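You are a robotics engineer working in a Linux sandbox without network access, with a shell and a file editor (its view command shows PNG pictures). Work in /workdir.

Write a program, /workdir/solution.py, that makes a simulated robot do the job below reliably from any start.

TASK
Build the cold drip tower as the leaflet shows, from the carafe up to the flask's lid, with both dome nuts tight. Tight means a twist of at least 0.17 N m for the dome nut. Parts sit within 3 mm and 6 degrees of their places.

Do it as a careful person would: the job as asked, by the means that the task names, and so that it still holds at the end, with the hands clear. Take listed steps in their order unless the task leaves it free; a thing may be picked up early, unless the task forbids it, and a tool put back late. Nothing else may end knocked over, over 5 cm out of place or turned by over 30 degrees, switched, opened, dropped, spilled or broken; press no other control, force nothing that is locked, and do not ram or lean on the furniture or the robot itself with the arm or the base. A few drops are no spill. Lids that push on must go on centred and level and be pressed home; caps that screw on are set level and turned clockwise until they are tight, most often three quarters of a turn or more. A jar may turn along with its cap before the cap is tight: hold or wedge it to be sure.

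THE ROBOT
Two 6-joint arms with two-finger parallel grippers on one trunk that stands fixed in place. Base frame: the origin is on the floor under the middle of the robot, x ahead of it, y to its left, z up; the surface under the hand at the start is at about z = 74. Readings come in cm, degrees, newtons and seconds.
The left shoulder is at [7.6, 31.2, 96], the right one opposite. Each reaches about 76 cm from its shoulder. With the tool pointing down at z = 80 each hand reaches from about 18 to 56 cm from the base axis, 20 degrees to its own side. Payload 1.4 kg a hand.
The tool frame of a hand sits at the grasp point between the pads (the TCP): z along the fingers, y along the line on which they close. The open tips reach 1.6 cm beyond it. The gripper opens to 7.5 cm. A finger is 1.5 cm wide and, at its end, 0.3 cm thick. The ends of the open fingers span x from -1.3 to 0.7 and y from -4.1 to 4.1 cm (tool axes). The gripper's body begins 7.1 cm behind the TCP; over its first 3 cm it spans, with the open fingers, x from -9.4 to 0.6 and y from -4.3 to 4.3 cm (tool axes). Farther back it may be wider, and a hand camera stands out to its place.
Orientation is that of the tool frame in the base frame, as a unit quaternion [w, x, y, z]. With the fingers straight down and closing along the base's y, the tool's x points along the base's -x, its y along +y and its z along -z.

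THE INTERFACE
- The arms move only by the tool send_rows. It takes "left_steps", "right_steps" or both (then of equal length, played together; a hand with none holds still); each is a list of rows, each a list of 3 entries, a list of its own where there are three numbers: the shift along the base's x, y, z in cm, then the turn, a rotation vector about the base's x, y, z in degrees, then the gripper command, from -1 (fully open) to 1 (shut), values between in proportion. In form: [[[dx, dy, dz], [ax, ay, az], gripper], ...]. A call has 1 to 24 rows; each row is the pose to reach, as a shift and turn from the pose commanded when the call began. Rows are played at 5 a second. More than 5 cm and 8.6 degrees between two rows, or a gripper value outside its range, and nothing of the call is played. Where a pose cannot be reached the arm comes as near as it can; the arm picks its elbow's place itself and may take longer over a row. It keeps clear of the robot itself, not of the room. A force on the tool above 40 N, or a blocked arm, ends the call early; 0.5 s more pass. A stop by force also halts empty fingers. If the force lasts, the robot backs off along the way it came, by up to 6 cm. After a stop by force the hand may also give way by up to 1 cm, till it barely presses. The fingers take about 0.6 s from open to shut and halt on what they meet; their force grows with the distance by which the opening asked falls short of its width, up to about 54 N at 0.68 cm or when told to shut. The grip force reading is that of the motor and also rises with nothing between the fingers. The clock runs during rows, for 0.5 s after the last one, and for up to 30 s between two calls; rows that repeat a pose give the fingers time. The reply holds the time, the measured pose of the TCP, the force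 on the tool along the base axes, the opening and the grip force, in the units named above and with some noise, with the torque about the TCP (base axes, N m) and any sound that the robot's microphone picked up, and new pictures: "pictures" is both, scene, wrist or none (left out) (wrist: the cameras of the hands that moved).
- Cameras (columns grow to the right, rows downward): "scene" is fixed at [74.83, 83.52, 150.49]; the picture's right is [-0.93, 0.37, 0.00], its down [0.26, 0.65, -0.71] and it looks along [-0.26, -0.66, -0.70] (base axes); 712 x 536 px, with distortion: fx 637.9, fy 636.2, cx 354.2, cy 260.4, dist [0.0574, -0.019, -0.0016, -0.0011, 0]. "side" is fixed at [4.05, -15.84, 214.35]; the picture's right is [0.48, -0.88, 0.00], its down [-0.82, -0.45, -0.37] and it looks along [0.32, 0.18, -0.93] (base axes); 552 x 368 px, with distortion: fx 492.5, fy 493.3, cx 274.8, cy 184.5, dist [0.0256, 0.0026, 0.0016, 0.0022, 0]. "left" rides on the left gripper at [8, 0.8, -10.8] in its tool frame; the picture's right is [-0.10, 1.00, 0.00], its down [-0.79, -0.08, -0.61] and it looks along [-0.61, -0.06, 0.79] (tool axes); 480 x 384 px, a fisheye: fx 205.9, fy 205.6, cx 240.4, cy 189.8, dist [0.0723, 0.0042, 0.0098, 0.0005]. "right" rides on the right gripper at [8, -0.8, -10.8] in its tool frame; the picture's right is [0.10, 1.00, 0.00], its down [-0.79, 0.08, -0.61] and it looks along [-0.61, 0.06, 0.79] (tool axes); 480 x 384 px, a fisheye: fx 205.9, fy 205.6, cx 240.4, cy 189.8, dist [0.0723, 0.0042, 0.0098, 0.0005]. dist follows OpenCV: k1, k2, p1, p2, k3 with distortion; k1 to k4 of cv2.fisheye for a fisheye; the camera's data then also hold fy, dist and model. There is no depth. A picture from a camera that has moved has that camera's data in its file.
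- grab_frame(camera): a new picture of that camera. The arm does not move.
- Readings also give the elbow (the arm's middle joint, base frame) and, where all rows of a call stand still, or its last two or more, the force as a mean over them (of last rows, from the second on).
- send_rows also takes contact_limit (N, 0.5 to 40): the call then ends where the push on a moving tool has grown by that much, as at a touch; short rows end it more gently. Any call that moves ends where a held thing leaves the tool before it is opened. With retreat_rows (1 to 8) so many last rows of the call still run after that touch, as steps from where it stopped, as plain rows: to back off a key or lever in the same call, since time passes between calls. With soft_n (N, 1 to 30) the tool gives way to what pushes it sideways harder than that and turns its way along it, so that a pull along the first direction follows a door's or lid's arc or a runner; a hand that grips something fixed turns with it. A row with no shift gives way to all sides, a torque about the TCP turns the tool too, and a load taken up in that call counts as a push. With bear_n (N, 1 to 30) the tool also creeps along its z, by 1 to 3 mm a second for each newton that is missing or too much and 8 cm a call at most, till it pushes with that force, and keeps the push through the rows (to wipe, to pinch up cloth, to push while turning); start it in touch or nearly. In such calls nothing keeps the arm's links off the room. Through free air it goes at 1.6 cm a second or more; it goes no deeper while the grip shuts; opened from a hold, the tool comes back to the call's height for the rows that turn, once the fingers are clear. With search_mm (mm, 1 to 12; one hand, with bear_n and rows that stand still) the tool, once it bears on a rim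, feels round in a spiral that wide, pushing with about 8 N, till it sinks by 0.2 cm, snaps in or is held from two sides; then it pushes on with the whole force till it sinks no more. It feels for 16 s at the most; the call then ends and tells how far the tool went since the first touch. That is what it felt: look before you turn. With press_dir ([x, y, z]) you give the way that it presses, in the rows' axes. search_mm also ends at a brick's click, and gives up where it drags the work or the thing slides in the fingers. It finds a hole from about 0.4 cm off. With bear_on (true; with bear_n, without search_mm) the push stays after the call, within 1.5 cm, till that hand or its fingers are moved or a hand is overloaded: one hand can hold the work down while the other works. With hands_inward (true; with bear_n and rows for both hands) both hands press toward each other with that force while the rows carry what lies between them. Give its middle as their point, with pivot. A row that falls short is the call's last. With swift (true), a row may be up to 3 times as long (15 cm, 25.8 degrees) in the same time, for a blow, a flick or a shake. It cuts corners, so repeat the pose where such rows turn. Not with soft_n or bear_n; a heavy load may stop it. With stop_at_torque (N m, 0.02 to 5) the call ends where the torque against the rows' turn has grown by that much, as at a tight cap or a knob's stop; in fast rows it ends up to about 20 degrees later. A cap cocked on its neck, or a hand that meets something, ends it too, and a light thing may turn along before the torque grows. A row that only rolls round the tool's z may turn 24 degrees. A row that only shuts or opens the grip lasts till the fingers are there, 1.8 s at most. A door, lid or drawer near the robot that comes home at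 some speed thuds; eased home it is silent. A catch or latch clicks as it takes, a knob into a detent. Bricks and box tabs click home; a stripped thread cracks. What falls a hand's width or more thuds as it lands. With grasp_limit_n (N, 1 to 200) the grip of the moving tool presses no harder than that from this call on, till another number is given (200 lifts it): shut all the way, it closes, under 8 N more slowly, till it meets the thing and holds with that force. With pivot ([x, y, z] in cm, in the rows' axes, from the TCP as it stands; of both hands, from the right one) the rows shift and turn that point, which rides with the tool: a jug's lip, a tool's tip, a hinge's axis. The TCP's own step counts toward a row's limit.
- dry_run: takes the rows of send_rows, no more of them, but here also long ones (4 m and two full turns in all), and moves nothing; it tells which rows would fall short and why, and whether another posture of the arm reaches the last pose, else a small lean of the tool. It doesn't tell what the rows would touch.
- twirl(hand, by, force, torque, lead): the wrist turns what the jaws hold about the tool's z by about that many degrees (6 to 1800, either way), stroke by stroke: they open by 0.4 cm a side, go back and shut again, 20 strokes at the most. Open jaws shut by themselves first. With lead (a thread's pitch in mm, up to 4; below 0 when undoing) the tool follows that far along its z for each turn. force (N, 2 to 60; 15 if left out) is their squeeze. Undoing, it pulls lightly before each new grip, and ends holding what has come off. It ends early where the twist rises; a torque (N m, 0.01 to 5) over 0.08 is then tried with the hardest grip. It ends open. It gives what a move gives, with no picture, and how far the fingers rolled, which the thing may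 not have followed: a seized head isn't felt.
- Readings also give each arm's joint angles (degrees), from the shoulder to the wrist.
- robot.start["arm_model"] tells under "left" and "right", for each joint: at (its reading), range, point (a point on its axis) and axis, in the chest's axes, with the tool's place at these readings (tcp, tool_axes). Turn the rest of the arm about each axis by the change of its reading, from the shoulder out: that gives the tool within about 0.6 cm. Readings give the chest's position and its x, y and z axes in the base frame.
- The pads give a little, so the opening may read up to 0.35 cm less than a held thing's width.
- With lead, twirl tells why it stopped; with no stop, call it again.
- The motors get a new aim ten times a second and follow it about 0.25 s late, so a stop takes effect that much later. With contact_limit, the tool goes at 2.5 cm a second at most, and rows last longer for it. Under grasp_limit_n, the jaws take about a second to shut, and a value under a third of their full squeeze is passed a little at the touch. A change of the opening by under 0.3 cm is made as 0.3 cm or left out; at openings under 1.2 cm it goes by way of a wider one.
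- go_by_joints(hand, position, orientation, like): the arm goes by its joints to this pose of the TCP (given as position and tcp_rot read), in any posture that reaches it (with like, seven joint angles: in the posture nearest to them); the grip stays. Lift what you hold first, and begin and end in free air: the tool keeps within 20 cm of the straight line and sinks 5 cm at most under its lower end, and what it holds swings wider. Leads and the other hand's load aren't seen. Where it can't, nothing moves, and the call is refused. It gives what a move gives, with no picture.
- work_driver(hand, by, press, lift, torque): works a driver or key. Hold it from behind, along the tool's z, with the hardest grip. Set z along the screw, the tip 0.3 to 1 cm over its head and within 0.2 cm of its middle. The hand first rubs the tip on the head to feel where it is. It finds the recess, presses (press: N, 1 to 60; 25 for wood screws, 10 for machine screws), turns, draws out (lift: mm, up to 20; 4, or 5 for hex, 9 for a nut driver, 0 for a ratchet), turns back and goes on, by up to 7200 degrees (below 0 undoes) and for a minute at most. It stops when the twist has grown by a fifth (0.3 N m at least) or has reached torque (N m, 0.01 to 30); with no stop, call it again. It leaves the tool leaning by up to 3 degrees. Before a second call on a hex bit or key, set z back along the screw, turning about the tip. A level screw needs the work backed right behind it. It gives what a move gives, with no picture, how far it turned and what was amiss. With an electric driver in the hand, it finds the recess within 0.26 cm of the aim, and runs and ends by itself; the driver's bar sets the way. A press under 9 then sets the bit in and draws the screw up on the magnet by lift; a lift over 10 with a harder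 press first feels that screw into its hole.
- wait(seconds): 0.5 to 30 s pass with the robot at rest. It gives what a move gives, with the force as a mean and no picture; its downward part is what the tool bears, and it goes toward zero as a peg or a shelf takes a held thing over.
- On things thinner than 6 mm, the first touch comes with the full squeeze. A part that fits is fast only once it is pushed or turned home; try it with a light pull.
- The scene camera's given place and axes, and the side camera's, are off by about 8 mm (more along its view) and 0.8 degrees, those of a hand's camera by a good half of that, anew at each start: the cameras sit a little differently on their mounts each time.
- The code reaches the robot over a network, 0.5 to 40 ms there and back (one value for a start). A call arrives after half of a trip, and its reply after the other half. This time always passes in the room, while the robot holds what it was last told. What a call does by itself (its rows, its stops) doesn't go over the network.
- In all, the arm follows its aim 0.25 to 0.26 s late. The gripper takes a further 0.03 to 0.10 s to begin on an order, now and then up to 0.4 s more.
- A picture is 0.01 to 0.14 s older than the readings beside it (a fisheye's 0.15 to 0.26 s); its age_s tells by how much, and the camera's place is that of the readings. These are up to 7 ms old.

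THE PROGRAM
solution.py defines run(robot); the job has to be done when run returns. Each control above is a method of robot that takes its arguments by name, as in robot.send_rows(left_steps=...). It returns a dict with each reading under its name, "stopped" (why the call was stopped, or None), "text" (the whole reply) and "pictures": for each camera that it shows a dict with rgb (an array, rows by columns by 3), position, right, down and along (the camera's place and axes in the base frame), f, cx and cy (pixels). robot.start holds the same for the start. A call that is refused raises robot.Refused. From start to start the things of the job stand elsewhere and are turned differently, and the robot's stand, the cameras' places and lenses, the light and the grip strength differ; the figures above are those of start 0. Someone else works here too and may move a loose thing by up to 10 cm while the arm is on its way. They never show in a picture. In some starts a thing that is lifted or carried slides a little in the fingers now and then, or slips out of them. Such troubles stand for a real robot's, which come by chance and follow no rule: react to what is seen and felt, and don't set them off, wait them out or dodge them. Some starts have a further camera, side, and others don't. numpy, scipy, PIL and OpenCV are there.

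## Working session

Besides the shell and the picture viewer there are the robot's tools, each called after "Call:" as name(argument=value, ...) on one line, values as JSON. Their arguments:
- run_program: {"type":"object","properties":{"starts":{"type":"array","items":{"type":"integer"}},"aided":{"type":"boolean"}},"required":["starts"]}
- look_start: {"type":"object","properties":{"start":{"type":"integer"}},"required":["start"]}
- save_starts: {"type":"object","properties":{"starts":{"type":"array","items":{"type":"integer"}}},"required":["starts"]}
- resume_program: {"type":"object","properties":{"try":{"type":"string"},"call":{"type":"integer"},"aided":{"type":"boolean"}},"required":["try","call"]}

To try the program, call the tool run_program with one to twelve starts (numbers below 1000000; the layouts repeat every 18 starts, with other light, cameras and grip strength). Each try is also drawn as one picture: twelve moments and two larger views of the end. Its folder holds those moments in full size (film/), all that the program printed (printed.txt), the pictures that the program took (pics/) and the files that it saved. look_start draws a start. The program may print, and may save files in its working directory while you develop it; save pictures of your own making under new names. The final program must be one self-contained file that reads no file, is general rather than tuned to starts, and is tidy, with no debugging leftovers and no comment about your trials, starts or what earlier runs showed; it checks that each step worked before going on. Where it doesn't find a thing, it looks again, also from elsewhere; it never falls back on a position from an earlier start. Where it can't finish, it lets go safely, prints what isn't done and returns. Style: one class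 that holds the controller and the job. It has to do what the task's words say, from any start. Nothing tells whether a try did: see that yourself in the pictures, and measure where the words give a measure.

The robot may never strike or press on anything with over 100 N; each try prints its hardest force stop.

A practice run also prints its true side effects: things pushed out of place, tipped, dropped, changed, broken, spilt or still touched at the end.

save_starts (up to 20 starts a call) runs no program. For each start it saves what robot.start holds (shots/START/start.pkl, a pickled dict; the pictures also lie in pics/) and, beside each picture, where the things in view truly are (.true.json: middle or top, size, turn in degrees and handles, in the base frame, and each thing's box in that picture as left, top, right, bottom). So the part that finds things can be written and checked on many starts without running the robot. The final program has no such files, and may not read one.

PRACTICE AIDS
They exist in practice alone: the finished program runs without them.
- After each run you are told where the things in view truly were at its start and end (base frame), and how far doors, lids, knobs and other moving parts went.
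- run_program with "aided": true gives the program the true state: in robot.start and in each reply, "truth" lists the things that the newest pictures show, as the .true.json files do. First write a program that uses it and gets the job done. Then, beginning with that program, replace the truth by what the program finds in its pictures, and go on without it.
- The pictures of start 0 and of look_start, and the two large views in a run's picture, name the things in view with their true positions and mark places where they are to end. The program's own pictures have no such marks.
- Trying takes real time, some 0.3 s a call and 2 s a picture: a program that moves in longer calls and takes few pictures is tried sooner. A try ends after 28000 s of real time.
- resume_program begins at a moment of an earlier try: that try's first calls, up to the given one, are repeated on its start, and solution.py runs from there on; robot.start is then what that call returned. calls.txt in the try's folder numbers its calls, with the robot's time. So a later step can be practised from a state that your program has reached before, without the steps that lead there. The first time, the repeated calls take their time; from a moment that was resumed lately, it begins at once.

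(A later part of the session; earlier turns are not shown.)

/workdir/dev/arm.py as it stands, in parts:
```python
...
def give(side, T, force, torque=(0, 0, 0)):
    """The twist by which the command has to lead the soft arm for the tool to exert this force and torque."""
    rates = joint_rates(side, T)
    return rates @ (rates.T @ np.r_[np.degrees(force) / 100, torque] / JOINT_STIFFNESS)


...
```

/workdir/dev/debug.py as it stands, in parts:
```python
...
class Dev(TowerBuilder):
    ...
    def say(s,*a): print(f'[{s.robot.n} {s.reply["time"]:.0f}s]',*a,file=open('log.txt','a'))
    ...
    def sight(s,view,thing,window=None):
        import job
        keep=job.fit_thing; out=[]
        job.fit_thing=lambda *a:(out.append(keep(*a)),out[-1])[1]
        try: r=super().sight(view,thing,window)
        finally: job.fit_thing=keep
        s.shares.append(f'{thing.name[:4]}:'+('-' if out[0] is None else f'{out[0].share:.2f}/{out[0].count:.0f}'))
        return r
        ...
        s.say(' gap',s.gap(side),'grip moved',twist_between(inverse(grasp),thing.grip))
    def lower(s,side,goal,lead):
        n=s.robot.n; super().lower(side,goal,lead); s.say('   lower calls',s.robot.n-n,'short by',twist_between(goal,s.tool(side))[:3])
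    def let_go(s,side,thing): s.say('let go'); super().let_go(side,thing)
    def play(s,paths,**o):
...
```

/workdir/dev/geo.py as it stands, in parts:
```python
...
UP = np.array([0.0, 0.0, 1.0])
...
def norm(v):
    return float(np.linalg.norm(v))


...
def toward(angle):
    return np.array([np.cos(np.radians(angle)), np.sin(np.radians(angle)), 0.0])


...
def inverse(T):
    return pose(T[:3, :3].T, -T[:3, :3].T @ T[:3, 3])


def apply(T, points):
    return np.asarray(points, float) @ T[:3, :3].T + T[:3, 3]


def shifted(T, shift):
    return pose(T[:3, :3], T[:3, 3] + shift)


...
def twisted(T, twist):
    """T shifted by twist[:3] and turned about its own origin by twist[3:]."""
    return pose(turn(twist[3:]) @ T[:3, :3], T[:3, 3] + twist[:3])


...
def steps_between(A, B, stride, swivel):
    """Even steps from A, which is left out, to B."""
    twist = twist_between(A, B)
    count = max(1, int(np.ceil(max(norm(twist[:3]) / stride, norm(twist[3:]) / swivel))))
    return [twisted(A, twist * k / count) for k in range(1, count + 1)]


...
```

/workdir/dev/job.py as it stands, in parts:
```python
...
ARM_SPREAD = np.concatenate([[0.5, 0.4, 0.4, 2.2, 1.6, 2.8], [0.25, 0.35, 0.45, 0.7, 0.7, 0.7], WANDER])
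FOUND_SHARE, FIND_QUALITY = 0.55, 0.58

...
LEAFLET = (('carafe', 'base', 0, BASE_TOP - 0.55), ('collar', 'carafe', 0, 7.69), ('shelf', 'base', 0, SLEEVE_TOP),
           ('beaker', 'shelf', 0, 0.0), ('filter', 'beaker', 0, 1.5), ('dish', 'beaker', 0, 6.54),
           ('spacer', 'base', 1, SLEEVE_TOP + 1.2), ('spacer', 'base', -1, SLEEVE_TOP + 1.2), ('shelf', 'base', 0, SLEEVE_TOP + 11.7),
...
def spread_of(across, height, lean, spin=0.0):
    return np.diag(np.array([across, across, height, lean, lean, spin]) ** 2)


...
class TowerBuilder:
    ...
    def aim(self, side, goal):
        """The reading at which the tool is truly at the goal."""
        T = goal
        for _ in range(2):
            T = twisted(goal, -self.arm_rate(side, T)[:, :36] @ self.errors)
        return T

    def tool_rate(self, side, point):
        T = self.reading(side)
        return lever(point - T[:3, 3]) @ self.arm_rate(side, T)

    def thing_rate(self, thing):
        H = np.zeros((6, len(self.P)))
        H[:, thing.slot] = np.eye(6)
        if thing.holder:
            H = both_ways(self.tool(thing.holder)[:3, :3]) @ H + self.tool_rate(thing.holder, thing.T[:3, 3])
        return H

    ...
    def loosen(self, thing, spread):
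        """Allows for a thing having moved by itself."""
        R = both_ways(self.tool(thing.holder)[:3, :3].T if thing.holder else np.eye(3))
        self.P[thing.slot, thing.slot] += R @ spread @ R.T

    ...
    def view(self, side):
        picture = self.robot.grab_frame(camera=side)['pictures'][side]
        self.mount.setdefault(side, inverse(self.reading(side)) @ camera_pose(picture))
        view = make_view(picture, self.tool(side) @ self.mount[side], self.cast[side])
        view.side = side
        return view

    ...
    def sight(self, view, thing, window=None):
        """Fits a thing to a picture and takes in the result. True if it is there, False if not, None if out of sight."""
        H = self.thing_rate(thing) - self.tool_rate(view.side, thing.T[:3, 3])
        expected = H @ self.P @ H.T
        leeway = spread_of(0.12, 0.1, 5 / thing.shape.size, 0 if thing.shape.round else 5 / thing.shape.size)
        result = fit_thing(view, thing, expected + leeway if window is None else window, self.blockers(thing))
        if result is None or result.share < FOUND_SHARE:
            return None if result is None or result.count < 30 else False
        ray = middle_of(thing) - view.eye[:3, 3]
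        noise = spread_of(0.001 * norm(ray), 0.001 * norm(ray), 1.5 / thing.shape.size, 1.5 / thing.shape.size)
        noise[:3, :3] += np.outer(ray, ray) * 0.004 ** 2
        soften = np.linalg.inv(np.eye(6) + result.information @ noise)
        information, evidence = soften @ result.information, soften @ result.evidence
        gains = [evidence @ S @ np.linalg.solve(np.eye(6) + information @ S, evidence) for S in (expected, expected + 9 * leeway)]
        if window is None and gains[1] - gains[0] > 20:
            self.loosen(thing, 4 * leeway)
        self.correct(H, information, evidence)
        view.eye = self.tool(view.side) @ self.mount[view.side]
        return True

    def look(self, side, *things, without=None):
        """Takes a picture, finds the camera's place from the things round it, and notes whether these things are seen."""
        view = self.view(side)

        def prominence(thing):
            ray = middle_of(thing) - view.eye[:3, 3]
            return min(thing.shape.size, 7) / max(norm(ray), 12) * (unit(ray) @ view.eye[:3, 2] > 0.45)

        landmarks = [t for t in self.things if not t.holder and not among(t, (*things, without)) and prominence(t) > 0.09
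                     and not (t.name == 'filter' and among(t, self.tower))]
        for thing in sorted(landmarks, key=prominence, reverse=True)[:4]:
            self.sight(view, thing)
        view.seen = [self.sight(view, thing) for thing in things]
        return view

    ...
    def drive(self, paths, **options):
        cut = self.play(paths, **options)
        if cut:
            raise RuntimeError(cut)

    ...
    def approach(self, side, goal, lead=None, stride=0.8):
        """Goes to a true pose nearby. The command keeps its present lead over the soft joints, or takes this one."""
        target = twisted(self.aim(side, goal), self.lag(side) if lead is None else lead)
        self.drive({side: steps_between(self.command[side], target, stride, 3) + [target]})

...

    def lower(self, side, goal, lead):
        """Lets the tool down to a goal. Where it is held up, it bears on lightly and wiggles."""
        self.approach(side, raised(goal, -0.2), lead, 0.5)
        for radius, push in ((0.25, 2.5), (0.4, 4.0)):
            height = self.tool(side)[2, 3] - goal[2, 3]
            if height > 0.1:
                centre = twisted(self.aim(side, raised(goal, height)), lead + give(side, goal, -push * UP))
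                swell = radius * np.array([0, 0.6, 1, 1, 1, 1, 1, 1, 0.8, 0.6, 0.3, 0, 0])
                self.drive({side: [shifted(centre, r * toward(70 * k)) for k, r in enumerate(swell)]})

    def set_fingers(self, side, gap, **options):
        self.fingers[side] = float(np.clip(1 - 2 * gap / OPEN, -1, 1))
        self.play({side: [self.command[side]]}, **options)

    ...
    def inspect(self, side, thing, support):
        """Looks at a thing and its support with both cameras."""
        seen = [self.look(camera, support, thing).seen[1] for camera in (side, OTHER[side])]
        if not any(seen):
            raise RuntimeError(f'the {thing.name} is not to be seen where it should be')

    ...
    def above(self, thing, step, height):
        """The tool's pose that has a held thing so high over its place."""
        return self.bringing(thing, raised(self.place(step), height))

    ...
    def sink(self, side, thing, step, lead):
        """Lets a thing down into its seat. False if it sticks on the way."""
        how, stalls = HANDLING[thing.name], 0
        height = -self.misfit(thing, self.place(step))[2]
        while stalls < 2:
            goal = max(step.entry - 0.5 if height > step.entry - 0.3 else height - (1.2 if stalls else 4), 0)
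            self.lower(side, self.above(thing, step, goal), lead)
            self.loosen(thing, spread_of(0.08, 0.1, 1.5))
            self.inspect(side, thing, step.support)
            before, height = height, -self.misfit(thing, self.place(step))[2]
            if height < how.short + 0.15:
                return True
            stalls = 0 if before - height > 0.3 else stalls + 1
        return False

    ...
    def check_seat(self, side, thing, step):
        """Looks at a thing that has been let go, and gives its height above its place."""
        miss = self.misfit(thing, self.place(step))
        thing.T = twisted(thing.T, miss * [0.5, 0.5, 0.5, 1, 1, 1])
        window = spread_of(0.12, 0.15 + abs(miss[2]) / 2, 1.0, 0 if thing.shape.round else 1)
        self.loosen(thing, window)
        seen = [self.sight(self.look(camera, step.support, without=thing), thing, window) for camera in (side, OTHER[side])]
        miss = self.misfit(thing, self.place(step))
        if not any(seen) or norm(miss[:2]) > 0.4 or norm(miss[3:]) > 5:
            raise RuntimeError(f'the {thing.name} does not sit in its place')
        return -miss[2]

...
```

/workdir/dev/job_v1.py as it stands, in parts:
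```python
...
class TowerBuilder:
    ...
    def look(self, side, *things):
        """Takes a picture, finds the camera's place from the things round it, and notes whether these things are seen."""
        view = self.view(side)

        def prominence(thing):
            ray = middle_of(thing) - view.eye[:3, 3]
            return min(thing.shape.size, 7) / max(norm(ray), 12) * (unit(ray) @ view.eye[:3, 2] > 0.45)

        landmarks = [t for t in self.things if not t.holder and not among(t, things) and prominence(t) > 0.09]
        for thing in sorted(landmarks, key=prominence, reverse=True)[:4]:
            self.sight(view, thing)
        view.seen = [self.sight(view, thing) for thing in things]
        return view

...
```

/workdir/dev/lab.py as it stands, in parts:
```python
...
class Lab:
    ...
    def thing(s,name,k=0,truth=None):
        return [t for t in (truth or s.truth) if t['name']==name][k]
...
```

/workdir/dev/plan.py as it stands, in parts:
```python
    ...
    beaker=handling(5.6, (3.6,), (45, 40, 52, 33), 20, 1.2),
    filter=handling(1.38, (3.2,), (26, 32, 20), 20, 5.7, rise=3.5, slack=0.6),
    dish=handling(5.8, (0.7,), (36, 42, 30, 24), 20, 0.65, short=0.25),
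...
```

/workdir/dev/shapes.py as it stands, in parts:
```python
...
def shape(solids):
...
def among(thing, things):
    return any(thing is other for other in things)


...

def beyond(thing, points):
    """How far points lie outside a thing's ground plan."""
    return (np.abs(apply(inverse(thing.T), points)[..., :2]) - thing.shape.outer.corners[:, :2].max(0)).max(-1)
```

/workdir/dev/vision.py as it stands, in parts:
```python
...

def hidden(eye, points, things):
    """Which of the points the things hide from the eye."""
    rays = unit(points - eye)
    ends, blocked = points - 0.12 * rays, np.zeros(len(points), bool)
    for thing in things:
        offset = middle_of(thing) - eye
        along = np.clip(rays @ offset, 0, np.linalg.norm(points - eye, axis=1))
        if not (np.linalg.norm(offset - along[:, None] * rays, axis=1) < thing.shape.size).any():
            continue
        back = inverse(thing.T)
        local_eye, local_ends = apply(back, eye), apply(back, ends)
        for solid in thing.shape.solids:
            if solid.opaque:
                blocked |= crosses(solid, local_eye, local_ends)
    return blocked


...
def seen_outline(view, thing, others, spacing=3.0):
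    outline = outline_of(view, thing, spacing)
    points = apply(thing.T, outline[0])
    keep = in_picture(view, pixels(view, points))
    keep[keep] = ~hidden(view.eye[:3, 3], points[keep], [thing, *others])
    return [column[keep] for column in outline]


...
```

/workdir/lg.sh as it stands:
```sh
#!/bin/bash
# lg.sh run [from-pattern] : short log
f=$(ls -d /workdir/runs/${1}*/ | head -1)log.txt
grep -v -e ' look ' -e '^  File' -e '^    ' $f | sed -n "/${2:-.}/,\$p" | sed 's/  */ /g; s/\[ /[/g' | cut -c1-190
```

```bash
cd /workdir/dev; python3 - <<'EOF'
s=open('vision.py').read()
s=s.replace('''def hidden(eye, points, things):
    """Which of the points the things hide from the eye."""''','''def hidden(eye, points, things, glass=False):
    """Which of the points the things hide from the eye, or else which of them lie behind their glass."""''')
s=s.replace("""            if solid.opaque:
                blocked |=""","""            if solid.colour == 'glass' if glass else solid.opaque:
                blocked |=""")
s=s.replace("""    keep[keep] = ~hidden(view.eye[:3, 3], points[keep], [thing, *others])
""","""    keep[keep] = ~hidden(view.eye[:3, 3], points[keep], [thing, *others])
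    outline[4][hidden(view.eye[:3, 3], points, others, glass=True)] *= 0.2
""")
open('vision.py','w').write(s)
s=open('job.py').read()
s=s.replace("""        if not any(seen):
            raise RuntimeError(f'the {thing.name} is not to be seen""","""        if False in seen and True not in seen:
            raise RuntimeError(f'the {thing.name} is not to be seen""")
s=s.replace("if not any(seen) or norm(miss[:2]) > 0.4","if False in seen and True not in seen or norm(miss[:2]) > 0.4")
open('job.py','w').write(s)
EOF
```

```text
(no output)
```

Call:
resume_program(try="017_start4", call=174, aided=true)

```text
start 4: the program ran to its end; ended at 223 s after 35 calls; force stops 0; side effects: tower filter is still touched; picture: runs/020_start4/film.png
truly, at the start (base frame, cm): drip tower base middle [43.0, 4.6, 87.8], turned 84.0 degrees; small carafe middle [46.5, 45.6, 78.7], turned -89.0 degrees; drip collar middle [37.0, 45.5, 75.5], turned -89.0 degrees; tower shelf middle [54.3, -20.3, 75.9], turned 100.0 degrees; tower shelf middle [41.3, -23.1, 76.2], turned -89.0 degrees; spacer tube middle [33.9, -13.3, 79.6], turned -89.0 degrees; spacer tube middle [34.3, -33.3, 79.6], turned -89.0 degrees; grounds beaker middle [46.7, 37.1, 78.0], turned -89.0 degrees; stem filter middle [37.2, 37.0, 76.7], turned -89.0 degrees; spreader dish middle [37.3, 28.5, 75.2], turned -89.0 degrees; drip valve middle [32.6, -23.3, 76.4], turned -89.0 degrees; flask seal middle [27.6, 41.3, 75.5], turned -89.0 degrees; water flask middle [46.8, 28.6, 79.1], turned -89.0 degrees; flask lid middle [27.7, 32.3, 75.9], turned -89.0 degrees; dome nut middle [28.2, -15.9, 75.6], turned 91.0 degrees; dome nut middle [28.6, -30.9, 75.6], turned 91.0 degrees
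truly, at the end (base frame, cm): drip tower base middle [43.0, 4.6, 87.8], turned 84.0 degrees; small carafe middle [43.1, 4.6, 79.9], turned -78.0 degrees; drip collar middle [43.1, 4.6, 84.4], turned -106.0 degrees; tower shelf middle [54.3, -20.3, 75.9], turned 100.0 degrees; tower shelf middle [43.0, 4.7, 88.1], turned -96.0 degrees; spacer tube middle [33.9, -13.3, 79.6], turned -89.0 degrees; spacer tube middle [34.3, -33.3, 79.6], turned -89.0 degrees; grounds beaker middle [42.9, 4.7, 91.1], turned -66.0 degrees; stem filter middle [42.8, 4.7, 91.9], turned -126.0 degrees; spreader dish middle [37.3, 28.5, 75.2], turned -89.0 degrees; drip valve middle [32.6, -23.3, 76.4], turned -89.0 degrees; flask seal middle [27.6, 41.3, 75.5], turned -89.0 degrees; water flask middle [46.8, 28.6, 79.1], turned -89.0 degrees; flask lid middle [27.7, 32.3, 75.9], turned -89.0 degrees; dome nut middle [28.2, -15.9, 75.6], turned 91.0 degrees; dome nut middle [28.6, -30.9, 75.6], turned 91.0 degrees
RuntimeError('the filter is not to be seen where it should be') at part 5
parts 4 wall 56 cpu 3
```

```bash
cd /workdir; ./lg.sh 020
```

```text
[174 189s] == saved 4
[174 189s] pick filter left az 14 tilt 26
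[186 203s] gap 1.3 grip moved [-0.14 0. 0.02 0.17 -0.6 0.12]
[186 203s] seat filter
[190 210s] miss [0.19 0.42 -8.21 -0.52 -0.03 0. ] true [-0.1 -0.5 9.65] F [-0.6, 0.4, 0.4] lag [0.19 -0.02 -0.09] gap 1.3
[193 212s] miss [-0.01 -0.14 -6.62 -0.37 -0.49 0. ] true [0.1 0.1 8.05] F [1.9, -1.2, 0.7] lag [-0.07 -0.08 0.58] gap 1.3
[196 213s] miss [-0.08 -0.08 -6.55 0.18 0.05 -0. ] true [0.2 0. 7.95] F [1.0, -1.4, -0.3] lag [-0.07 -0. 0.47] gap 1.3
[199 214s] miss [-0.02 -0.12 -6.16 -0.06 -0.23 0. ] true [0.1 0.1 7.55] F [0.7, -1.1, 1.2] lag [-0.05 -0.06 0.45] gap 1.3
[202 215s] miss [-0. -0.02 -6.15 0.04 -0.23 0. ] true [0.1 0. 7.55] F [1.2, -1.0, 0.1] lag [-0.07 -0.08 0.42] gap 1.3
[203 217s] lower calls 1 short by [-0.09 -0.07 -0.32]
[205 217s] miss [0.09 0.11 -4.84 0.06 1.05 -0. ] true [0. -0.1 6.25] F [1.8, -1.8, -0.1] lag [0.01 0.02 0.57] gap 1.3
[207 223s] lower calls 2 short by [-0.27 0.09 -0.21]
[209 223s] miss [0.23 -0.09 -0.6 -0.54 -0.42 0. ] true [-0.1 0. 2.05] F [-0.5, -0.3, 0.3] lag [-0.34 0.2 -0.05] gap 1.3
Traceback (most recent call last):
RuntimeError: the filter is not to be seen where it should be
[209 223s] == saved end
```

```bash
cd /workdir; grep ' look ' runs/020_start4/log.txt | tail -5 | cut -c1-170; cd dev; n=$(ls ../runs/020_start4/f*.pkl | tail -1 | sed 's/.*f0*\([0-9]*\).pkl/\1/'); python3 show.py 020 filter 5.5 $((n-3)) $((n-2)) $((n-1)) $n
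```

```text
[202 215s]   f83 look r shel:0.88/60 base:0.96/87 cara:- flas:0.80/23 beak:0.84/49 filt:0.76/41 err[ 0.24 -0.65  0.06] lean 0.2/0
[204 217s]   f84 look l shel:0.92/150 base:0.87/210 cara:1.00/16 flas:0.87/13 beak:0.92/126 filt:0.81/84 err[ 0.16 -0.65  0.07] lean 1.1/0
[205 217s]   f85 look r shel:0.87/59 base:0.92/87 cara:- flas:0.71/23 beak:0.89/56 filt:0.72/23 err[ 0.18 -0.67  0.04] lean 1.1/0
[208 223s]   f86 look l shel:0.92/173 base:0.89/222 cara:0.99/21 flas:- beak:0.94/131 filt:0.47/38 err[ 0.2  -0.69  0.  ] lean 0.7/1
[209 223s]   f87 look r shel:0.87/58 base:0.90/86 cara:- flas:0.66/15 beak:0.86/56 filt:- err[ 0.2  -0.69  0.  ] lean 0.7/1
```

View /workdir/v/s.png

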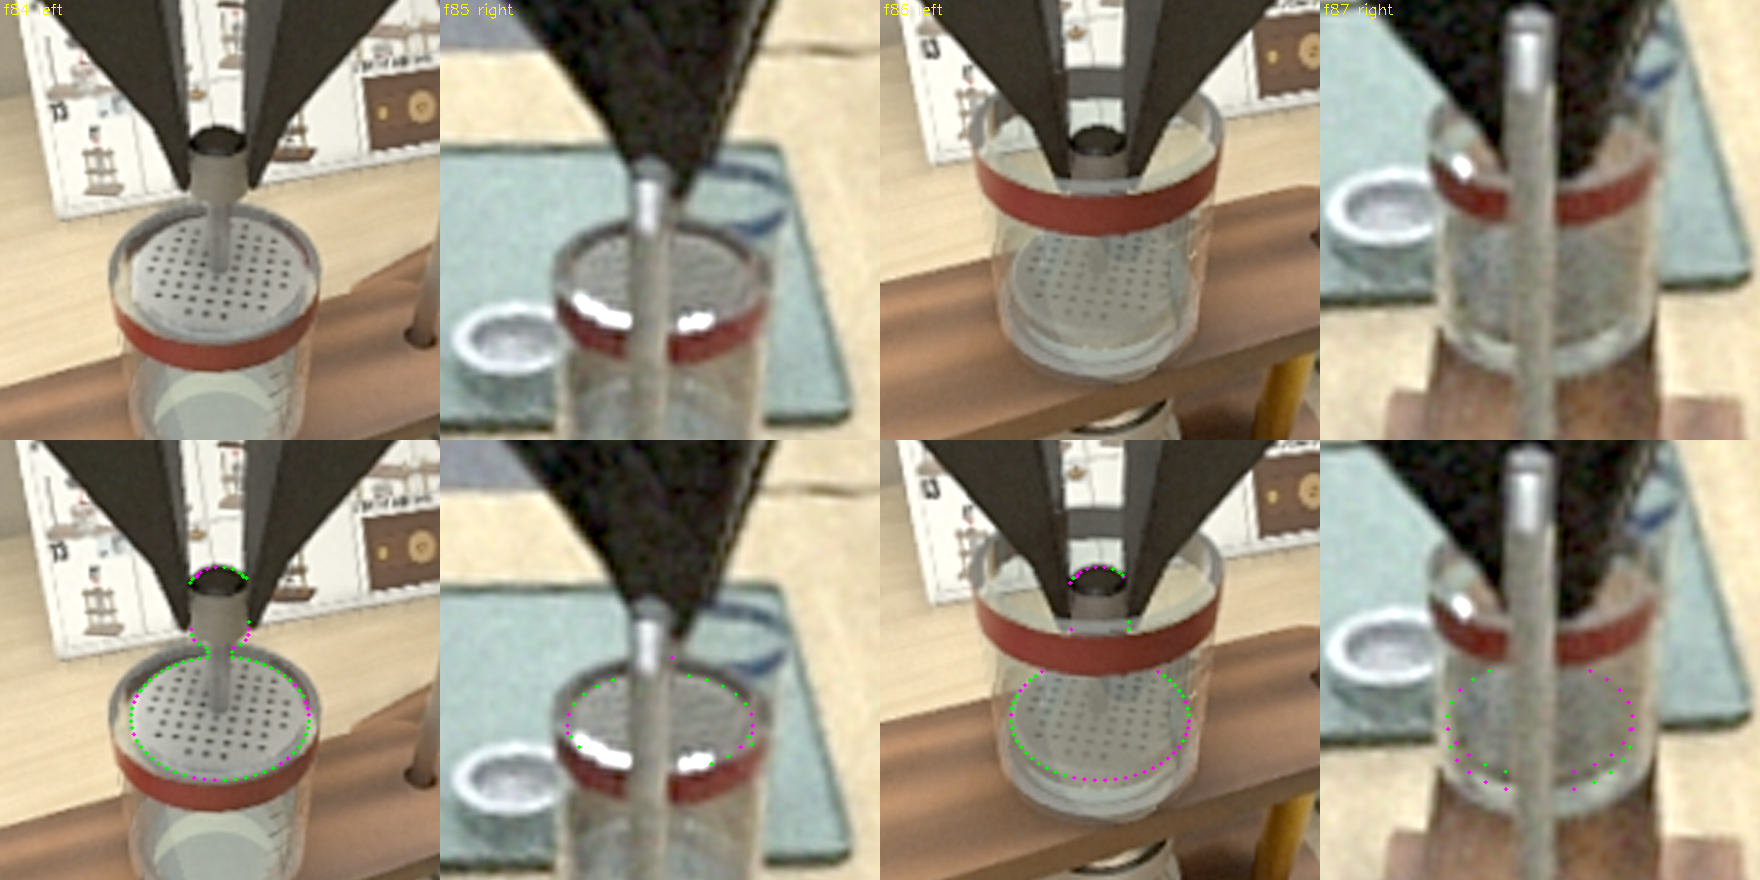

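```bash
cd /workdir/dev; python3 - <<'EOF'
s=open('job.py').read()
s=s.replace("return None if result is None or result.count < 30 else False","return False if result and result.count > 30 and result.share < ABSENT_SHARE else None")
s=s.replace("FOUND_SHARE, FIND_QUALITY = 0.55, 0.58","FOUND_SHARE, ABSENT_SHARE, FIND_QUALITY = 0.55, 0.42, 0.58")
a=s.index("    def lower(self"); b=s.index("    def set_fingers(self")
s=s[:a]+'''    def wiggle(self, side, goal, lead, push, radius):
        """Bears down at a pose with this force and circles round it."""
        centre = twisted(self.aim(side, goal), lead + give(side, goal, -push * UP))
        swell = radius * np.array([0, 0.6, 1, 1, 1, 1, 1, 1, 0.8, 0.6, 0.3, 0, 0])
        self.drive({side: steps_between(self.command[side], centre, 0.5, 3)
                    + [shifted(centre, r * toward(70 * k)) for k, r in enumerate(swell)]})

'''+s[b:]
a=s.index("        while stalls < 2:"); b=s.index("            self.loosen(thing, spread_of(0.08, 0.1, 1.5))")
s=s[:a]+'''        while stalls < 3:
            if stalls:
                self.wiggle(side, self.above(thing, step, height), lead, 1.5 + 1.5 * stalls, 0.1 + 0.15 * stalls)
            else:
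                goal = max(step.entry - 0.7 if height > step.entry - 0.3 else height - 4, -0.3)
                self.approach(side, self.above(thing, step, goal), lead, 0.5)
'''+s[b:]
open('job.py','w').write(s)
s=open('debug.py').read()
a=s.index("    def lower(s"); b=s.index("    def let_go(s")
s=s[:a]+"    def wiggle(s,*a): s.say('   wiggle',a[-2:]); super().wiggle(*a)\n"+s[b:]
open('debug.py','w').write(s)
EOF
```

```text
(no output)
```

Call:
resume_program(try="017_start4", call=174, aided=true)

```text
start 4: the program ran to its end; ended at 244 s after 65 calls; force stops 0; side effects: tower filter is still touched; picture: runs/021_start4/film.png
truly, at the start (base frame, cm): drip tower base middle [43.0, 4.6, 87.8], turned 84.0 degrees; small carafe middle [46.5, 45.6, 78.7], turned -89.0 degrees; drip collar middle [37.0, 45.5, 75.5], turned -89.0 degrees; tower shelf middle [54.3, -20.3, 75.9], turned 100.0 degrees; tower shelf middle [41.3, -23.1, 76.2], turned -89.0 degrees; spacer tube middle [33.9, -13.3, 79.6], turned -89.0 degrees; spacer tube middle [34.3, -33.3, 79.6], turned -89.0 degrees; grounds beaker middle [46.7, 37.1, 78.0], turned -89.0 degrees; stem filter middle [37.2, 37.0, 76.7], turned -89.0 degrees; spreader dish middle [37.3, 28.5, 75.2], turned -89.0 degrees; drip valve middle [32.6, -23.3, 76.4], turned -89.0 degrees; flask seal middle [27.6, 41.3, 75.5], turned -89.0 degrees; water flask middle [46.8, 28.6, 79.1], turned -89.0 degrees; flask lid middle [27.7, 32.3, 75.9], turned -89.0 degrees; dome nut middle [28.2, -15.9, 75.6], turned 91.0 degrees; dome nut middle [28.6, -30.9, 75.6], turned 91.0 degrees
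truly, at the end (base frame, cm): drip tower base middle [43.0, 4.6, 87.8], turned 84.0 degrees; small carafe middle [43.1, 4.6, 79.9], turned -78.0 degrees; drip collar middle [43.1, 4.6, 84.4], turned -106.0 degrees; tower shelf middle [54.3, -20.3, 75.9], turned 100.0 degrees; tower shelf middle [43.1, 4.6, 88.1], turned -96.0 degrees; spacer tube middle [33.9, -13.3, 79.6], turned -89.0 degrees; spacer tube middle [34.3, -33.3, 79.6], turned -89.0 degrees; grounds beaker middle [43.0, 4.6, 91.1], turned -65.0 degrees; stem filter middle [43.1, 4.5, 92.9], turned -126.0 degrees; spreader dish middle [37.3, 28.5, 75.2], turned -89.0 degrees; drip valve middle [32.6, -23.3, 76.4], turned -89.0 degrees; flask seal middle [27.6, 41.3, 75.5], turned -89.0 degrees; water flask middle [46.8, 28.6, 79.1], turned -89.0 degrees; flask lid middle [27.7, 32.3, 75.9], turned -89.0 degrees; dome nut middle [28.2, -15.9, 75.6], turned 91.0 degrees; dome nut middle [28.6, -30.9, 75.6], turned 91.0 degrees
RuntimeError('the filter is not to be seen where it should be') at part 5
parts 4 wall 100 cpu 7
```

```bash
cd /workdir; ./lg.sh 021
```

```text
[174 189s] == saved 4
[174 189s] pick filter left az 14 tilt 26
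[186 203s] gap 1.3 grip moved [-0.12 0.02 -0.14 -0.13 -0.23 0.18]
[186 203s] seat filter
[190 210s] miss [0.16 0.44 -8.19 -0.31 0.26 0. ] true [-0.1 -0.5 9.55] F [-0.7, -0.3, 0.2] lag [0.19 0. -0.03] gap 1.3
[193 212s] miss [-0.01 -0.09 -6.58 -0.65 -0.67 0. ] true [0.1 0. 7.95] F [1.6, -1.7, 0.7] lag [-0.05 0.01 0.56] gap 1.3
[196 213s] miss [-0.08 0. -6.54 0.14 0.14 -0. ] true [0.2 0. 7.95] F [2.3, -1.8, 1.6] lag [-0.08 0.05 0.41] gap 1.3
[199 215s] miss [0.1 -0.09 -5. 1.95 3.01 -0. ] true [0. 0. 6.45] F [1.0, -0.4, 0.2] lag [-0.02 -0. 0.37] gap 1.3
[202 218s] miss [0.03 -0.01 -1.45 -1.07 -2.48 0. ] true [0.2 -0.1 2.75] F [-3.2, 1.5, -2.3] lag [-0.01 0.02 0.12] gap 1.3
[205 219s] miss [-0.01 -0.01 -0.25 0.61 0.07 -0. ] true [0.2 0. 1.65] F [2.0, -2.4, 3.6] lag [0.01 0.18 -0.16] gap 1.3
[208 221s] miss [-0.23 0.19 -0.86 1.15 -4.18 0. ] true [0.1 0. 1.65] F [1.8, -1.1, 3.4] lag [-0.04 0.05 -0.17] gap 1.3
[208 221s] wiggle (3.0, 0.25)
[211 225s] miss [-0.09 0.13 -0.94 -0.45 -1.63 0. ] true [-0.2 0.1 1.75] F [0.8, 0.0, 0.7] lag [-0.73 0.5 -0.93] gap 1.3
[211 225s] wiggle (4.5, 0.4)
[214 229s] miss [-0.09 0.18 -0.87 0.71 -0.38 0. ] true [-0.1 0. 1.55] F [1.0, -1.2, 2.1] lag [-1.26 0.87 -1.44] gap 1.3
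[218 233s] miss [0.62 -0.12 -6.12 -1.77 -1.94 0. ] true [-0.6 0. 7.35] F [1.9, -1.3, 1.5] lag [-0.09 0.02 0.46] gap 1.3
[221 234s] miss [0.35 0.03 -6.46 -1.16 -0.25 0. ] true [-0.5 -0.1 7.65] F [0.2, -0.1, -0.9] lag [0.1 0.01 0.47] gap 1.3
[224 235s] miss [-0.25 0.08 -6.18 -0.16 0.27 0. ] true [0. -0.1 7.45] F [0.8, -1.1, 0.3] lag [-0.03 0.09 0.41] gap 1.3
[227 237s] miss [0.01 -0.11 -6.12 0.11 0.41 -0. ] true [-0.2 0.1 7.35] F [1.6, -1.1, 0.3] lag [0.02 -0.04 0.42] gap 1.3
[230 238s] miss [0.02 -0.07 -6.08 0.21 0.39 -0. ] true [-0.2 0.1 7.45] F [-3.2, 3.0, -2.5] lag [0.07 -0.14 0.34] gap 1.3
[233 240s] miss [-0.02 0.08 -5.42 1.94 5.99 -0. ] true [-0.1 0. 6.85] F [-0.4, -0.8, 0.4] lag [0.13 0.01 -0.16] gap 1.3
[236 241s] miss [0.07 0.07 -5.11 0.63 0.8 -0. ] true [0. -0.1 6.55] F [-2.3, 1.2, -2.1] lag [0.17 -0.11 0.18] gap 1.3
[239 244s] miss [-0.01 0.05 -1.63 0.23 0.35 -0. ] true [0.1 -0.1 3.05] F [-0.5, 0.7, 0.6] lag [0.15 -0.04 -0.2 ] gap 1.3
Traceback (most recent call last):
RuntimeError: the filter is not to be seen where it should be
[239 244s] == saved end
```

```bash
cd /workdir/dev; python3 - <<'EOF'
s=open('job.py').read()
s=s.replace("""        H = self.thing_rate(thing) - self.tool_rate(view.side, thing.T[:3, 3])
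        expected""","""        if any(within(thing, other) for other in self.things):
            return None
        H = self.thing_rate(thing) - self.tool_rate(view.side, thing.T[:3, 3])
        expected""")
s=s.replace("""        if window is None and gains[1] - gains[0] > 20:
""","""        if window is None and gains[1] - gains[0] > 20:
            if result.share < SURE_SHARE:
                return None
""")
s=s.replace("FOUND_SHARE, ABSENT_SHARE, FIND_QUALITY = 0.55, 0.42, 0.58","SURE_SHARE, FOUND_SHARE, ABSENT_SHARE, FIND_QUALITY = 0.66, 0.55, 0.42, 0.58")
s=s.replace(""" and prominence(t) > 0.09
                     and not (t.name == 'filter' and among(t, self.tower))]""",""" and prominence(t) > 0.09]""")
open('job.py','w').write(s)
s=open('shapes.py').read()
s=s.replace('''def beyond(''','''def within(thing, vessel):
    """Whether this is the filter down in the beaker, where its faint edges are lost among those of the glass."""
    x, y, z = apply(inverse(vessel.T), thing.T[:3, 3])
    return (thing.name, vessel.name) == ('filter', 'beaker') and np.hypot(x, y) < 1 and z < vessel.shape.height - 0.3


def beyond(''')
open('shapes.py','w').write(s)
s=open('debug.py').read()
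s=s.replace("('-' if out[0] is None","('-' if not out or out[0] is None")
open('debug.py','w').write(s)
EOF
grep 'coll:' ../runs/012_start4/log.txt | sed -n 4,14p | cut -c1-150; python3 show.py 012 collar 4 24 26 29 30 35 36
```

```text
[68 76s]   f24 look l seal:0.90/98 filt:0.79/121 flas:0.86/49 beak:0.78/24 coll:0.85/171 err[ 0.28 -0.57  0.08] lean 0.2/0
[71 78s]   f25 look l seal:0.81/121 filt:0.75/130 beak:- flas:0.77/67 coll:0.74/186 err[ 0.29 -0.57  0.08] lean 0.2/0
[80 87s]   f26 look l seal:0.94/88 filt:0.84/117 flas:0.85/74 beak:0.72/20 coll:0.78/150 err[ 0.22 -0.58  0.06] lean 0.7/1
[84 96s]   f27 look l base:0.94/238 flas:0.94/87 spac:0.96/56 shel:0.97/110 cara:0.94/84 coll:0.63/178 err[ 0.17 -0.67  0.25] lean 1.2/1
[85 96s]   f28 look r spac:1.00/33 base:0.93/205 flas:0.93/28 cara:0.84/48 coll:0.49/32 err[ 0.18 -0.66  0.25] lean 1.2/1
[88 100s]   f29 look l base:0.90/358 spac:1.00/36 shel:0.90/139 shel:0.93/107 cara:0.94/97 coll:0.63/180 err[ 0.14 -0.67  0.18] lean 1.1/2
[89 100s]   f30 look r spac:1.00/33 base:0.89/180 flas:0.85/19 cara:0.87/46 coll:0.64/47 err[ 0.23 -0.69  0.13] lean 1.1/2
[91 102s]   f31 look l base:0.89/362 spac:1.00/35 shel:0.88/142 shel:0.93/106 cara:0.97/49 coll:0.59/162 err[ 0.16 -0.73  0.14] lean 1.0/1
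[92 102s]   f32 look r spac:1.00/33 base:0.92/181 flas:0.90/15 cara:0.80/20 coll:0.71/36 err[ 0.13 -0.73  0.15] lean 0.9/1
[94 103s]   f33 look l base:0.89/361 spac:1.00/35 shel:0.89/142 shel:0.91/105 cara:0.97/49 coll:0.63/135 err[ 0.14 -0.74  0.12] lean 0.9/1
[95 103s]   f34 look r spac:1.00/33 base:0.91/181 flas:0.73/14 cara:0.79/20 coll:0.72/38 err[ 0.17 -0.74  0.11] lean 0.9/1
```

View /workdir/v/s.png

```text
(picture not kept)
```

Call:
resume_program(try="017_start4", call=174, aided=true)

```text
start 4: the program ran to its end; ended at 300 s after 131 calls; force stops 0; side effects: tower filter is still touched; picture: runs/022_start4/film.png
truly, at the start (base frame, cm): drip tower base middle [43.0, 4.6, 87.8], turned 84.0 degrees; small carafe middle [46.5, 45.6, 78.7], turned -89.0 degrees; drip collar middle [37.0, 45.5, 75.5], turned -89.0 degrees; tower shelf middle [54.3, -20.3, 75.9], turned 100.0 degrees; tower shelf middle [41.3, -23.1, 76.2], turned -89.0 degrees; spacer tube middle [33.9, -13.3, 79.6], turned -89.0 degrees; spacer tube middle [34.3, -33.3, 79.6], turned -89.0 degrees; grounds beaker middle [46.7, 37.1, 78.0], turned -89.0 degrees; stem filter middle [37.2, 37.0, 76.7], turned -89.0 degrees; spreader dish middle [37.3, 28.5, 75.2], turned -89.0 degrees; drip valve middle [32.6, -23.3, 76.4], turned -89.0 degrees; flask seal middle [27.6, 41.3, 75.5], turned -89.0 degrees; water flask middle [46.8, 28.6, 79.1], turned -89.0 degrees; flask lid middle [27.7, 32.3, 75.9], turned -89.0 degrees; dome nut middle [28.2, -15.9, 75.6], turned 91.0 degrees; dome nut middle [28.6, -30.9, 75.6], turned 91.0 degrees
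truly, at the end (base frame, cm): drip tower base middle [43.0, 4.6, 87.8], turned 84.0 degrees; small carafe middle [43.1, 4.6, 79.9], turned -78.0 degrees; drip collar middle [43.1, 4.6, 84.4], turned -106.0 degrees; tower shelf middle [54.3, -20.3, 75.9], turned 100.0 degrees; tower shelf middle [43.0, 4.7, 88.1], turned -96.0 degrees; spacer tube middle [33.9, -13.3, 79.6], turned -89.0 degrees; spacer tube middle [34.3, -33.3, 79.6], turned -89.0 degrees; grounds beaker middle [42.9, 4.7, 91.1], turned -64.0 degrees; stem filter middle [43.0, 4.8, 91.5], turned -149.0 degrees; spreader dish middle [37.3, 28.5, 75.2], turned -89.0 degrees; drip valve middle [32.6, -23.3, 76.4], turned -89.0 degrees; flask seal middle [27.6, 41.3, 75.5], turned -89.0 degrees; water flask middle [46.8, 28.6, 79.1], turned -89.0 degrees; flask lid middle [27.7, 32.3, 75.9], turned -89.0 degrees; dome nut middle [28.2, -15.9, 75.6], turned 91.0 degrees; dome nut middle [28.6, -30.9, 75.6], turned 91.0 degrees
RuntimeError('the filter does not go in') at part 5
parts 4 wall 245 cpu 18
```

```bash
cd /workdir; ./lg.sh 022
```

```text
[174 189s] == saved 4
[174 189s] pick filter left az 14 tilt 26
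[184 201s] gap 1.3 grip moved [-0.12 0. -0.26 0.14 -0.32 0.07]
[184 201s] seat filter
[188 209s] miss [0.15 0.24 -8.16 -0.48 -0.63 0. ] true [-0.1 -0.3 9.55] F [2.3, -0.3, 0.7] lag [0.18 -0.12 -0.02] gap 1.3
[191 210s] miss [0.13 -0.01 -6.72 -0.88 -1.02 0. ] true [0. -0.1 8.15] F [2.1, -1.0, 0.4] lag [-0.04 0.03 0.53] gap 1.3
[194 212s] miss [-0.02 0.03 -6.54 0.08 0.33 -0. ] true [0.1 -0.1 7.95] F [1.4, -1.0, 0.8] lag [-0.01 0.08 0.35] gap 1.3
[197 213s] miss [-0.06 -0.08 -4.95 0.07 0.19 -0. ] true [0.1 0.1 6.35] F [2.4, -0.4, -0.2] lag [-0.04 0.02 0.45] gap 1.3
[200 216s] miss [-0.06 -0.07 -1.04 0.28 0.28 -0. ] true [0.1 0. 2.45] F [1.9, -1.1, 0.4] lag [-0.02 0.07 0.26] gap 1.3
[203 218s] miss [-0.09 -0.05 -0.21 0.38 0.42 -0. ] true [0.1 0. 1.65] F [1.4, -1.6, 3.1] lag [0.01 0.03 -0.15] gap 1.3
[206 219s] miss [-0.09 -0.05 -0.21 0.39 0.42 -0. ] true [0.1 0. 1.65] F [1.4, -0.3, 2.3] lag [-0.04 0.03 -0.17] gap 1.3
[206 219s] wiggle (3.0, 0.25)
[209 223s] miss [-0.07 -0.06 -0.2 0.32 0.45 -0. ] true [0.1 0. 1.65] F [-1.9, 0.7, 0.5] lag [-0.67 0.46 -0.83] gap 1.3
[209 223s] wiggle (4.5, 0.4)
[212 227s] miss [-0.06 -0.07 -0.21 0.54 0.56 -0. ] true [0.1 0.1 1.65] F [-1.7, 0.2, 2.9] lag [-0.98 0.68 -1.47] gap 1.3
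[216 231s] miss [-0.09 0.04 -6.95 0.19 -0.26 0. ] true [0.2 -0.1 8.35] F [1.3, -0.7, 0.9] lag [-0.11 -0.07 0.1 ] gap 1.3
[219 233s] miss [0.17 -0.02 -6.12 -0.48 -0.4 0. ] true [-0.1 -0.1 7.55] F [1.8, -0.7, -0.1] lag [0.01 -0.01 0.38] gap 1.3
[222 234s] miss [0.06 0.1 -6.22 0.05 0.08 -0. ] true [0. -0.2 7.65] F [2.0, -0.8, 0.2] lag [0.04 0.01 0.36] gap 1.3
[225 236s] miss [0.05 0.11 -6.19 0.03 0.07 -0. ] true [0. -0.2 7.65] F [0.6, -0.2, -0.4] lag [0.08 0.05 0.27] gap 1.3
[228 237s] miss [0. 0.03 -6.21 -0.03 0.19 0. ] true [0.1 -0.1 7.65] F [-0.7, -0.1, -0.4] lag [0.07 0.04 0.14] gap 1.3
[231 239s] miss [0.03 -0.02 -5. -0.26 -0.33 0. ] true [0. -0.1 6.35] F [1.2, -0.4, 0.0] lag [0.08 0.06 0.17] gap 1.3
[234 242s] miss [-0.06 -0.09 -1.04 -0.28 -0.08 0. ] true [0.1 0. 2.45] F [0.9, -0.3, 1.2] lag [0.04 0.08 0.12] gap 1.3
[237 244s] miss [-0.07 -0.08 -0.21 -0.04 0.1 0. ] true [0.1 0. 1.65] F [2.7, -1.7, 2.7] lag [0.03 0.06 -0.35] gap 1.3
[240 245s] miss [-0.07 -0.08 -0.23 -0.04 0.15 0. ] true [0.1 0. 1.65] F [1.4, -1.3, 4.8] lag [0. -0.04 -0.37] gap 1.3
[240 245s] wiggle (3.0, 0.25)
[243 249s] miss [-0.04 -0.08 -0.25 -0.05 -0. 0. ] true [0.1 0. 1.65] F [0.1, 0.6, 2.4] lag [-0.58 0.46 -1. ] gap 1.3
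[243 249s] wiggle (4.5, 0.4)
[246 253s] miss [-0.06 -0.08 -0.22 -0.05 0.01 0. ] true [0.1 0. 1.65] F [-0.9, 0.4, 3.3] lag [-0.97 0.65 -1.64] gap 1.3
[250 258s] miss [0. -0.05 -6.88 -0.32 -0.51 0. ] true [0.1 0. 8.25] F [1.7, -0.4, 0.8] lag [-0.03 -0.14 0.14] gap 1.3
[253 259s] miss [0.05 -0.09 -6.2 -0.3 -0.4 0. ] true [0. 0. 7.65] F [1.7, -0.9, 0.6] lag [-0.02 -0.19 0.34] gap 1.3
[256 260s] miss [0.02 -0.06 -6.21 0.28 0.18 -0. ] true [0.1 0. 7.55] F [2.4, -0.6, 0.0] lag [-0. -0.23 0.36] gap 1.3
[259 262s] miss [0.03 -0.02 -5.07 0.06 0.11 -0. ] true [0.1 -0.1 6.45] F [0.3, -0.2, 0.3] lag [0.06 -0.23 0.3 ] gap 1.3
[262 265s] miss [-0.07 0.07 -1.31 0.13 0.35 -0. ] true [0.1 -0.1 2.65] F [-0.1, -0.5, 0.2] lag [-0.05 -0.14 0.13] gap 1.3
[265 266s] miss [-0.09 0.09 -0.24 0.33 0.71 -0. ] true [0.1 -0.1 1.65] F [0.4, 0.5, 0.9] lag [-0.03 -0.11 -0.21] gap 1.3
[268 268s] miss [-0.09 0.09 -0.24 0.34 0.73 -0. ] true [0.1 -0.1 1.65] F [-0.5, 0.3, 1.0] lag [0. -0.14 -0.21] gap 1.3
[268 268s] wiggle (3.0, 0.25)
[271 272s] miss [-0.05 0.08 -0.21 -0.1 0.32 0. ] true [0. -0.1 1.65] F [0.0, 0.2, 0.8] lag [-0.61 0.31 -0.83] gap 1.3
[271 272s] wiggle (4.5, 0.4)
[274 276s] miss [-0.01 0.05 -0.19 0.1 0.4 -0. ] true [0. 0. 1.65] F [-0.7, 0.3, 2.4] lag [-0.93 0.54 -1.42] gap 1.3
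[278 280s] miss [0.08 0.16 -7.2 -0.09 -0.01 0. ] true [0. -0.2 8.55] F [-1.2, 0.9, -2.0] lag [0.08 -0.06 -0.07] gap 1.3
[281 281s] miss [0.07 0.16 -6.4 -0.21 -0.23 0. ] true [0. -0.2 7.75] F [-1.1, -0.9, -0.8] lag [0.02 0.05 -0.08] gap 1.3
[284 283s] miss [0.18 0.03 -5.69 -0.56 -0.75 0. ] true [-0.1 -0.1 7.05] F [1.2, -1.3, -0.4] lag [0.13 0.14 0.39] gap 1.3
[287 284s] miss [-0.06 -0.01 -6.16 0.3 0.04 -0. ] true [0.1 -0.1 7.55] F [1.2, -0.7, 1.1] lag [0.07 0.11 0.35] gap 1.3
[290 286s] miss [-0.02 -0.08 -5.19 0.22 0.03 -0. ] true [0.1 0. 6.55] F [3.1, -2.6, 1.2] lag [0.08 0.02 0.18] gap 1.3
[293 288s] miss [-0.05 -0.09 -1.41 0.23 0.22 -0. ] true [0.1 0. 2.85] F [0.3, -1.7, 0.9] lag [0.05 0.05 0.11] gap 1.3
[296 290s] miss [-0.09 -0.07 -0.22 0.31 0.34 -0. ] true [0.2 0. 1.65] F [0.2, 0.1, 1.7] lag [0.03 0.01 -0.18] gap 1.3
[299 292s] miss [-0.09 -0.06 -0.21 0.3 0.33 -0. ] true [0.2 0. 1.65] F [0.5, -0.4, 1.0] lag [0.03 0.02 -0.18] gap 1.3
[299 292s] wiggle (3.0, 0.25)
[302 296s] miss [0.04 -0.14 -0.22 0.13 0.13 -0. ] true [0. 0.1 1.65] F [-0.7, 0.7, 0.9] lag [-0.47 0.51 -0.78] gap 1.3
[302 296s] wiggle (4.5, 0.4)
[305 300s] miss [0.04 -0.16 -0.23 0.22 0.13 -0. ] true [0.1 0.1 1.65] F [1.8, -0.6, 3.7] lag [-0.89 0.63 -1.45] gap 1.3
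Traceback (most recent call last):
RuntimeError: the filter does not go in
[305 300s] == saved end
```

```bash
cd /workdir/dev; python3 - <<'EOF'
s=open('job.py').read()
s=s.replace("('filter', 'beaker', 0, 1.5)","('filter', 'beaker', 0, 1.68)")
s=s.replace("""            if height < how.short + 0.15:
                return True""","""            if height < how.short + 0.15 or stalls and height < min(0.4 * step.entry, 0.6):
                return True""")
open('job.py','w').write(s)
s=open('plan.py').read()
s=s.replace("20, 5.7, rise=3.5","20, 5.5, rise=3.5")
open('plan.py','w').write(s)
EOF
```

```text
(no output)
```

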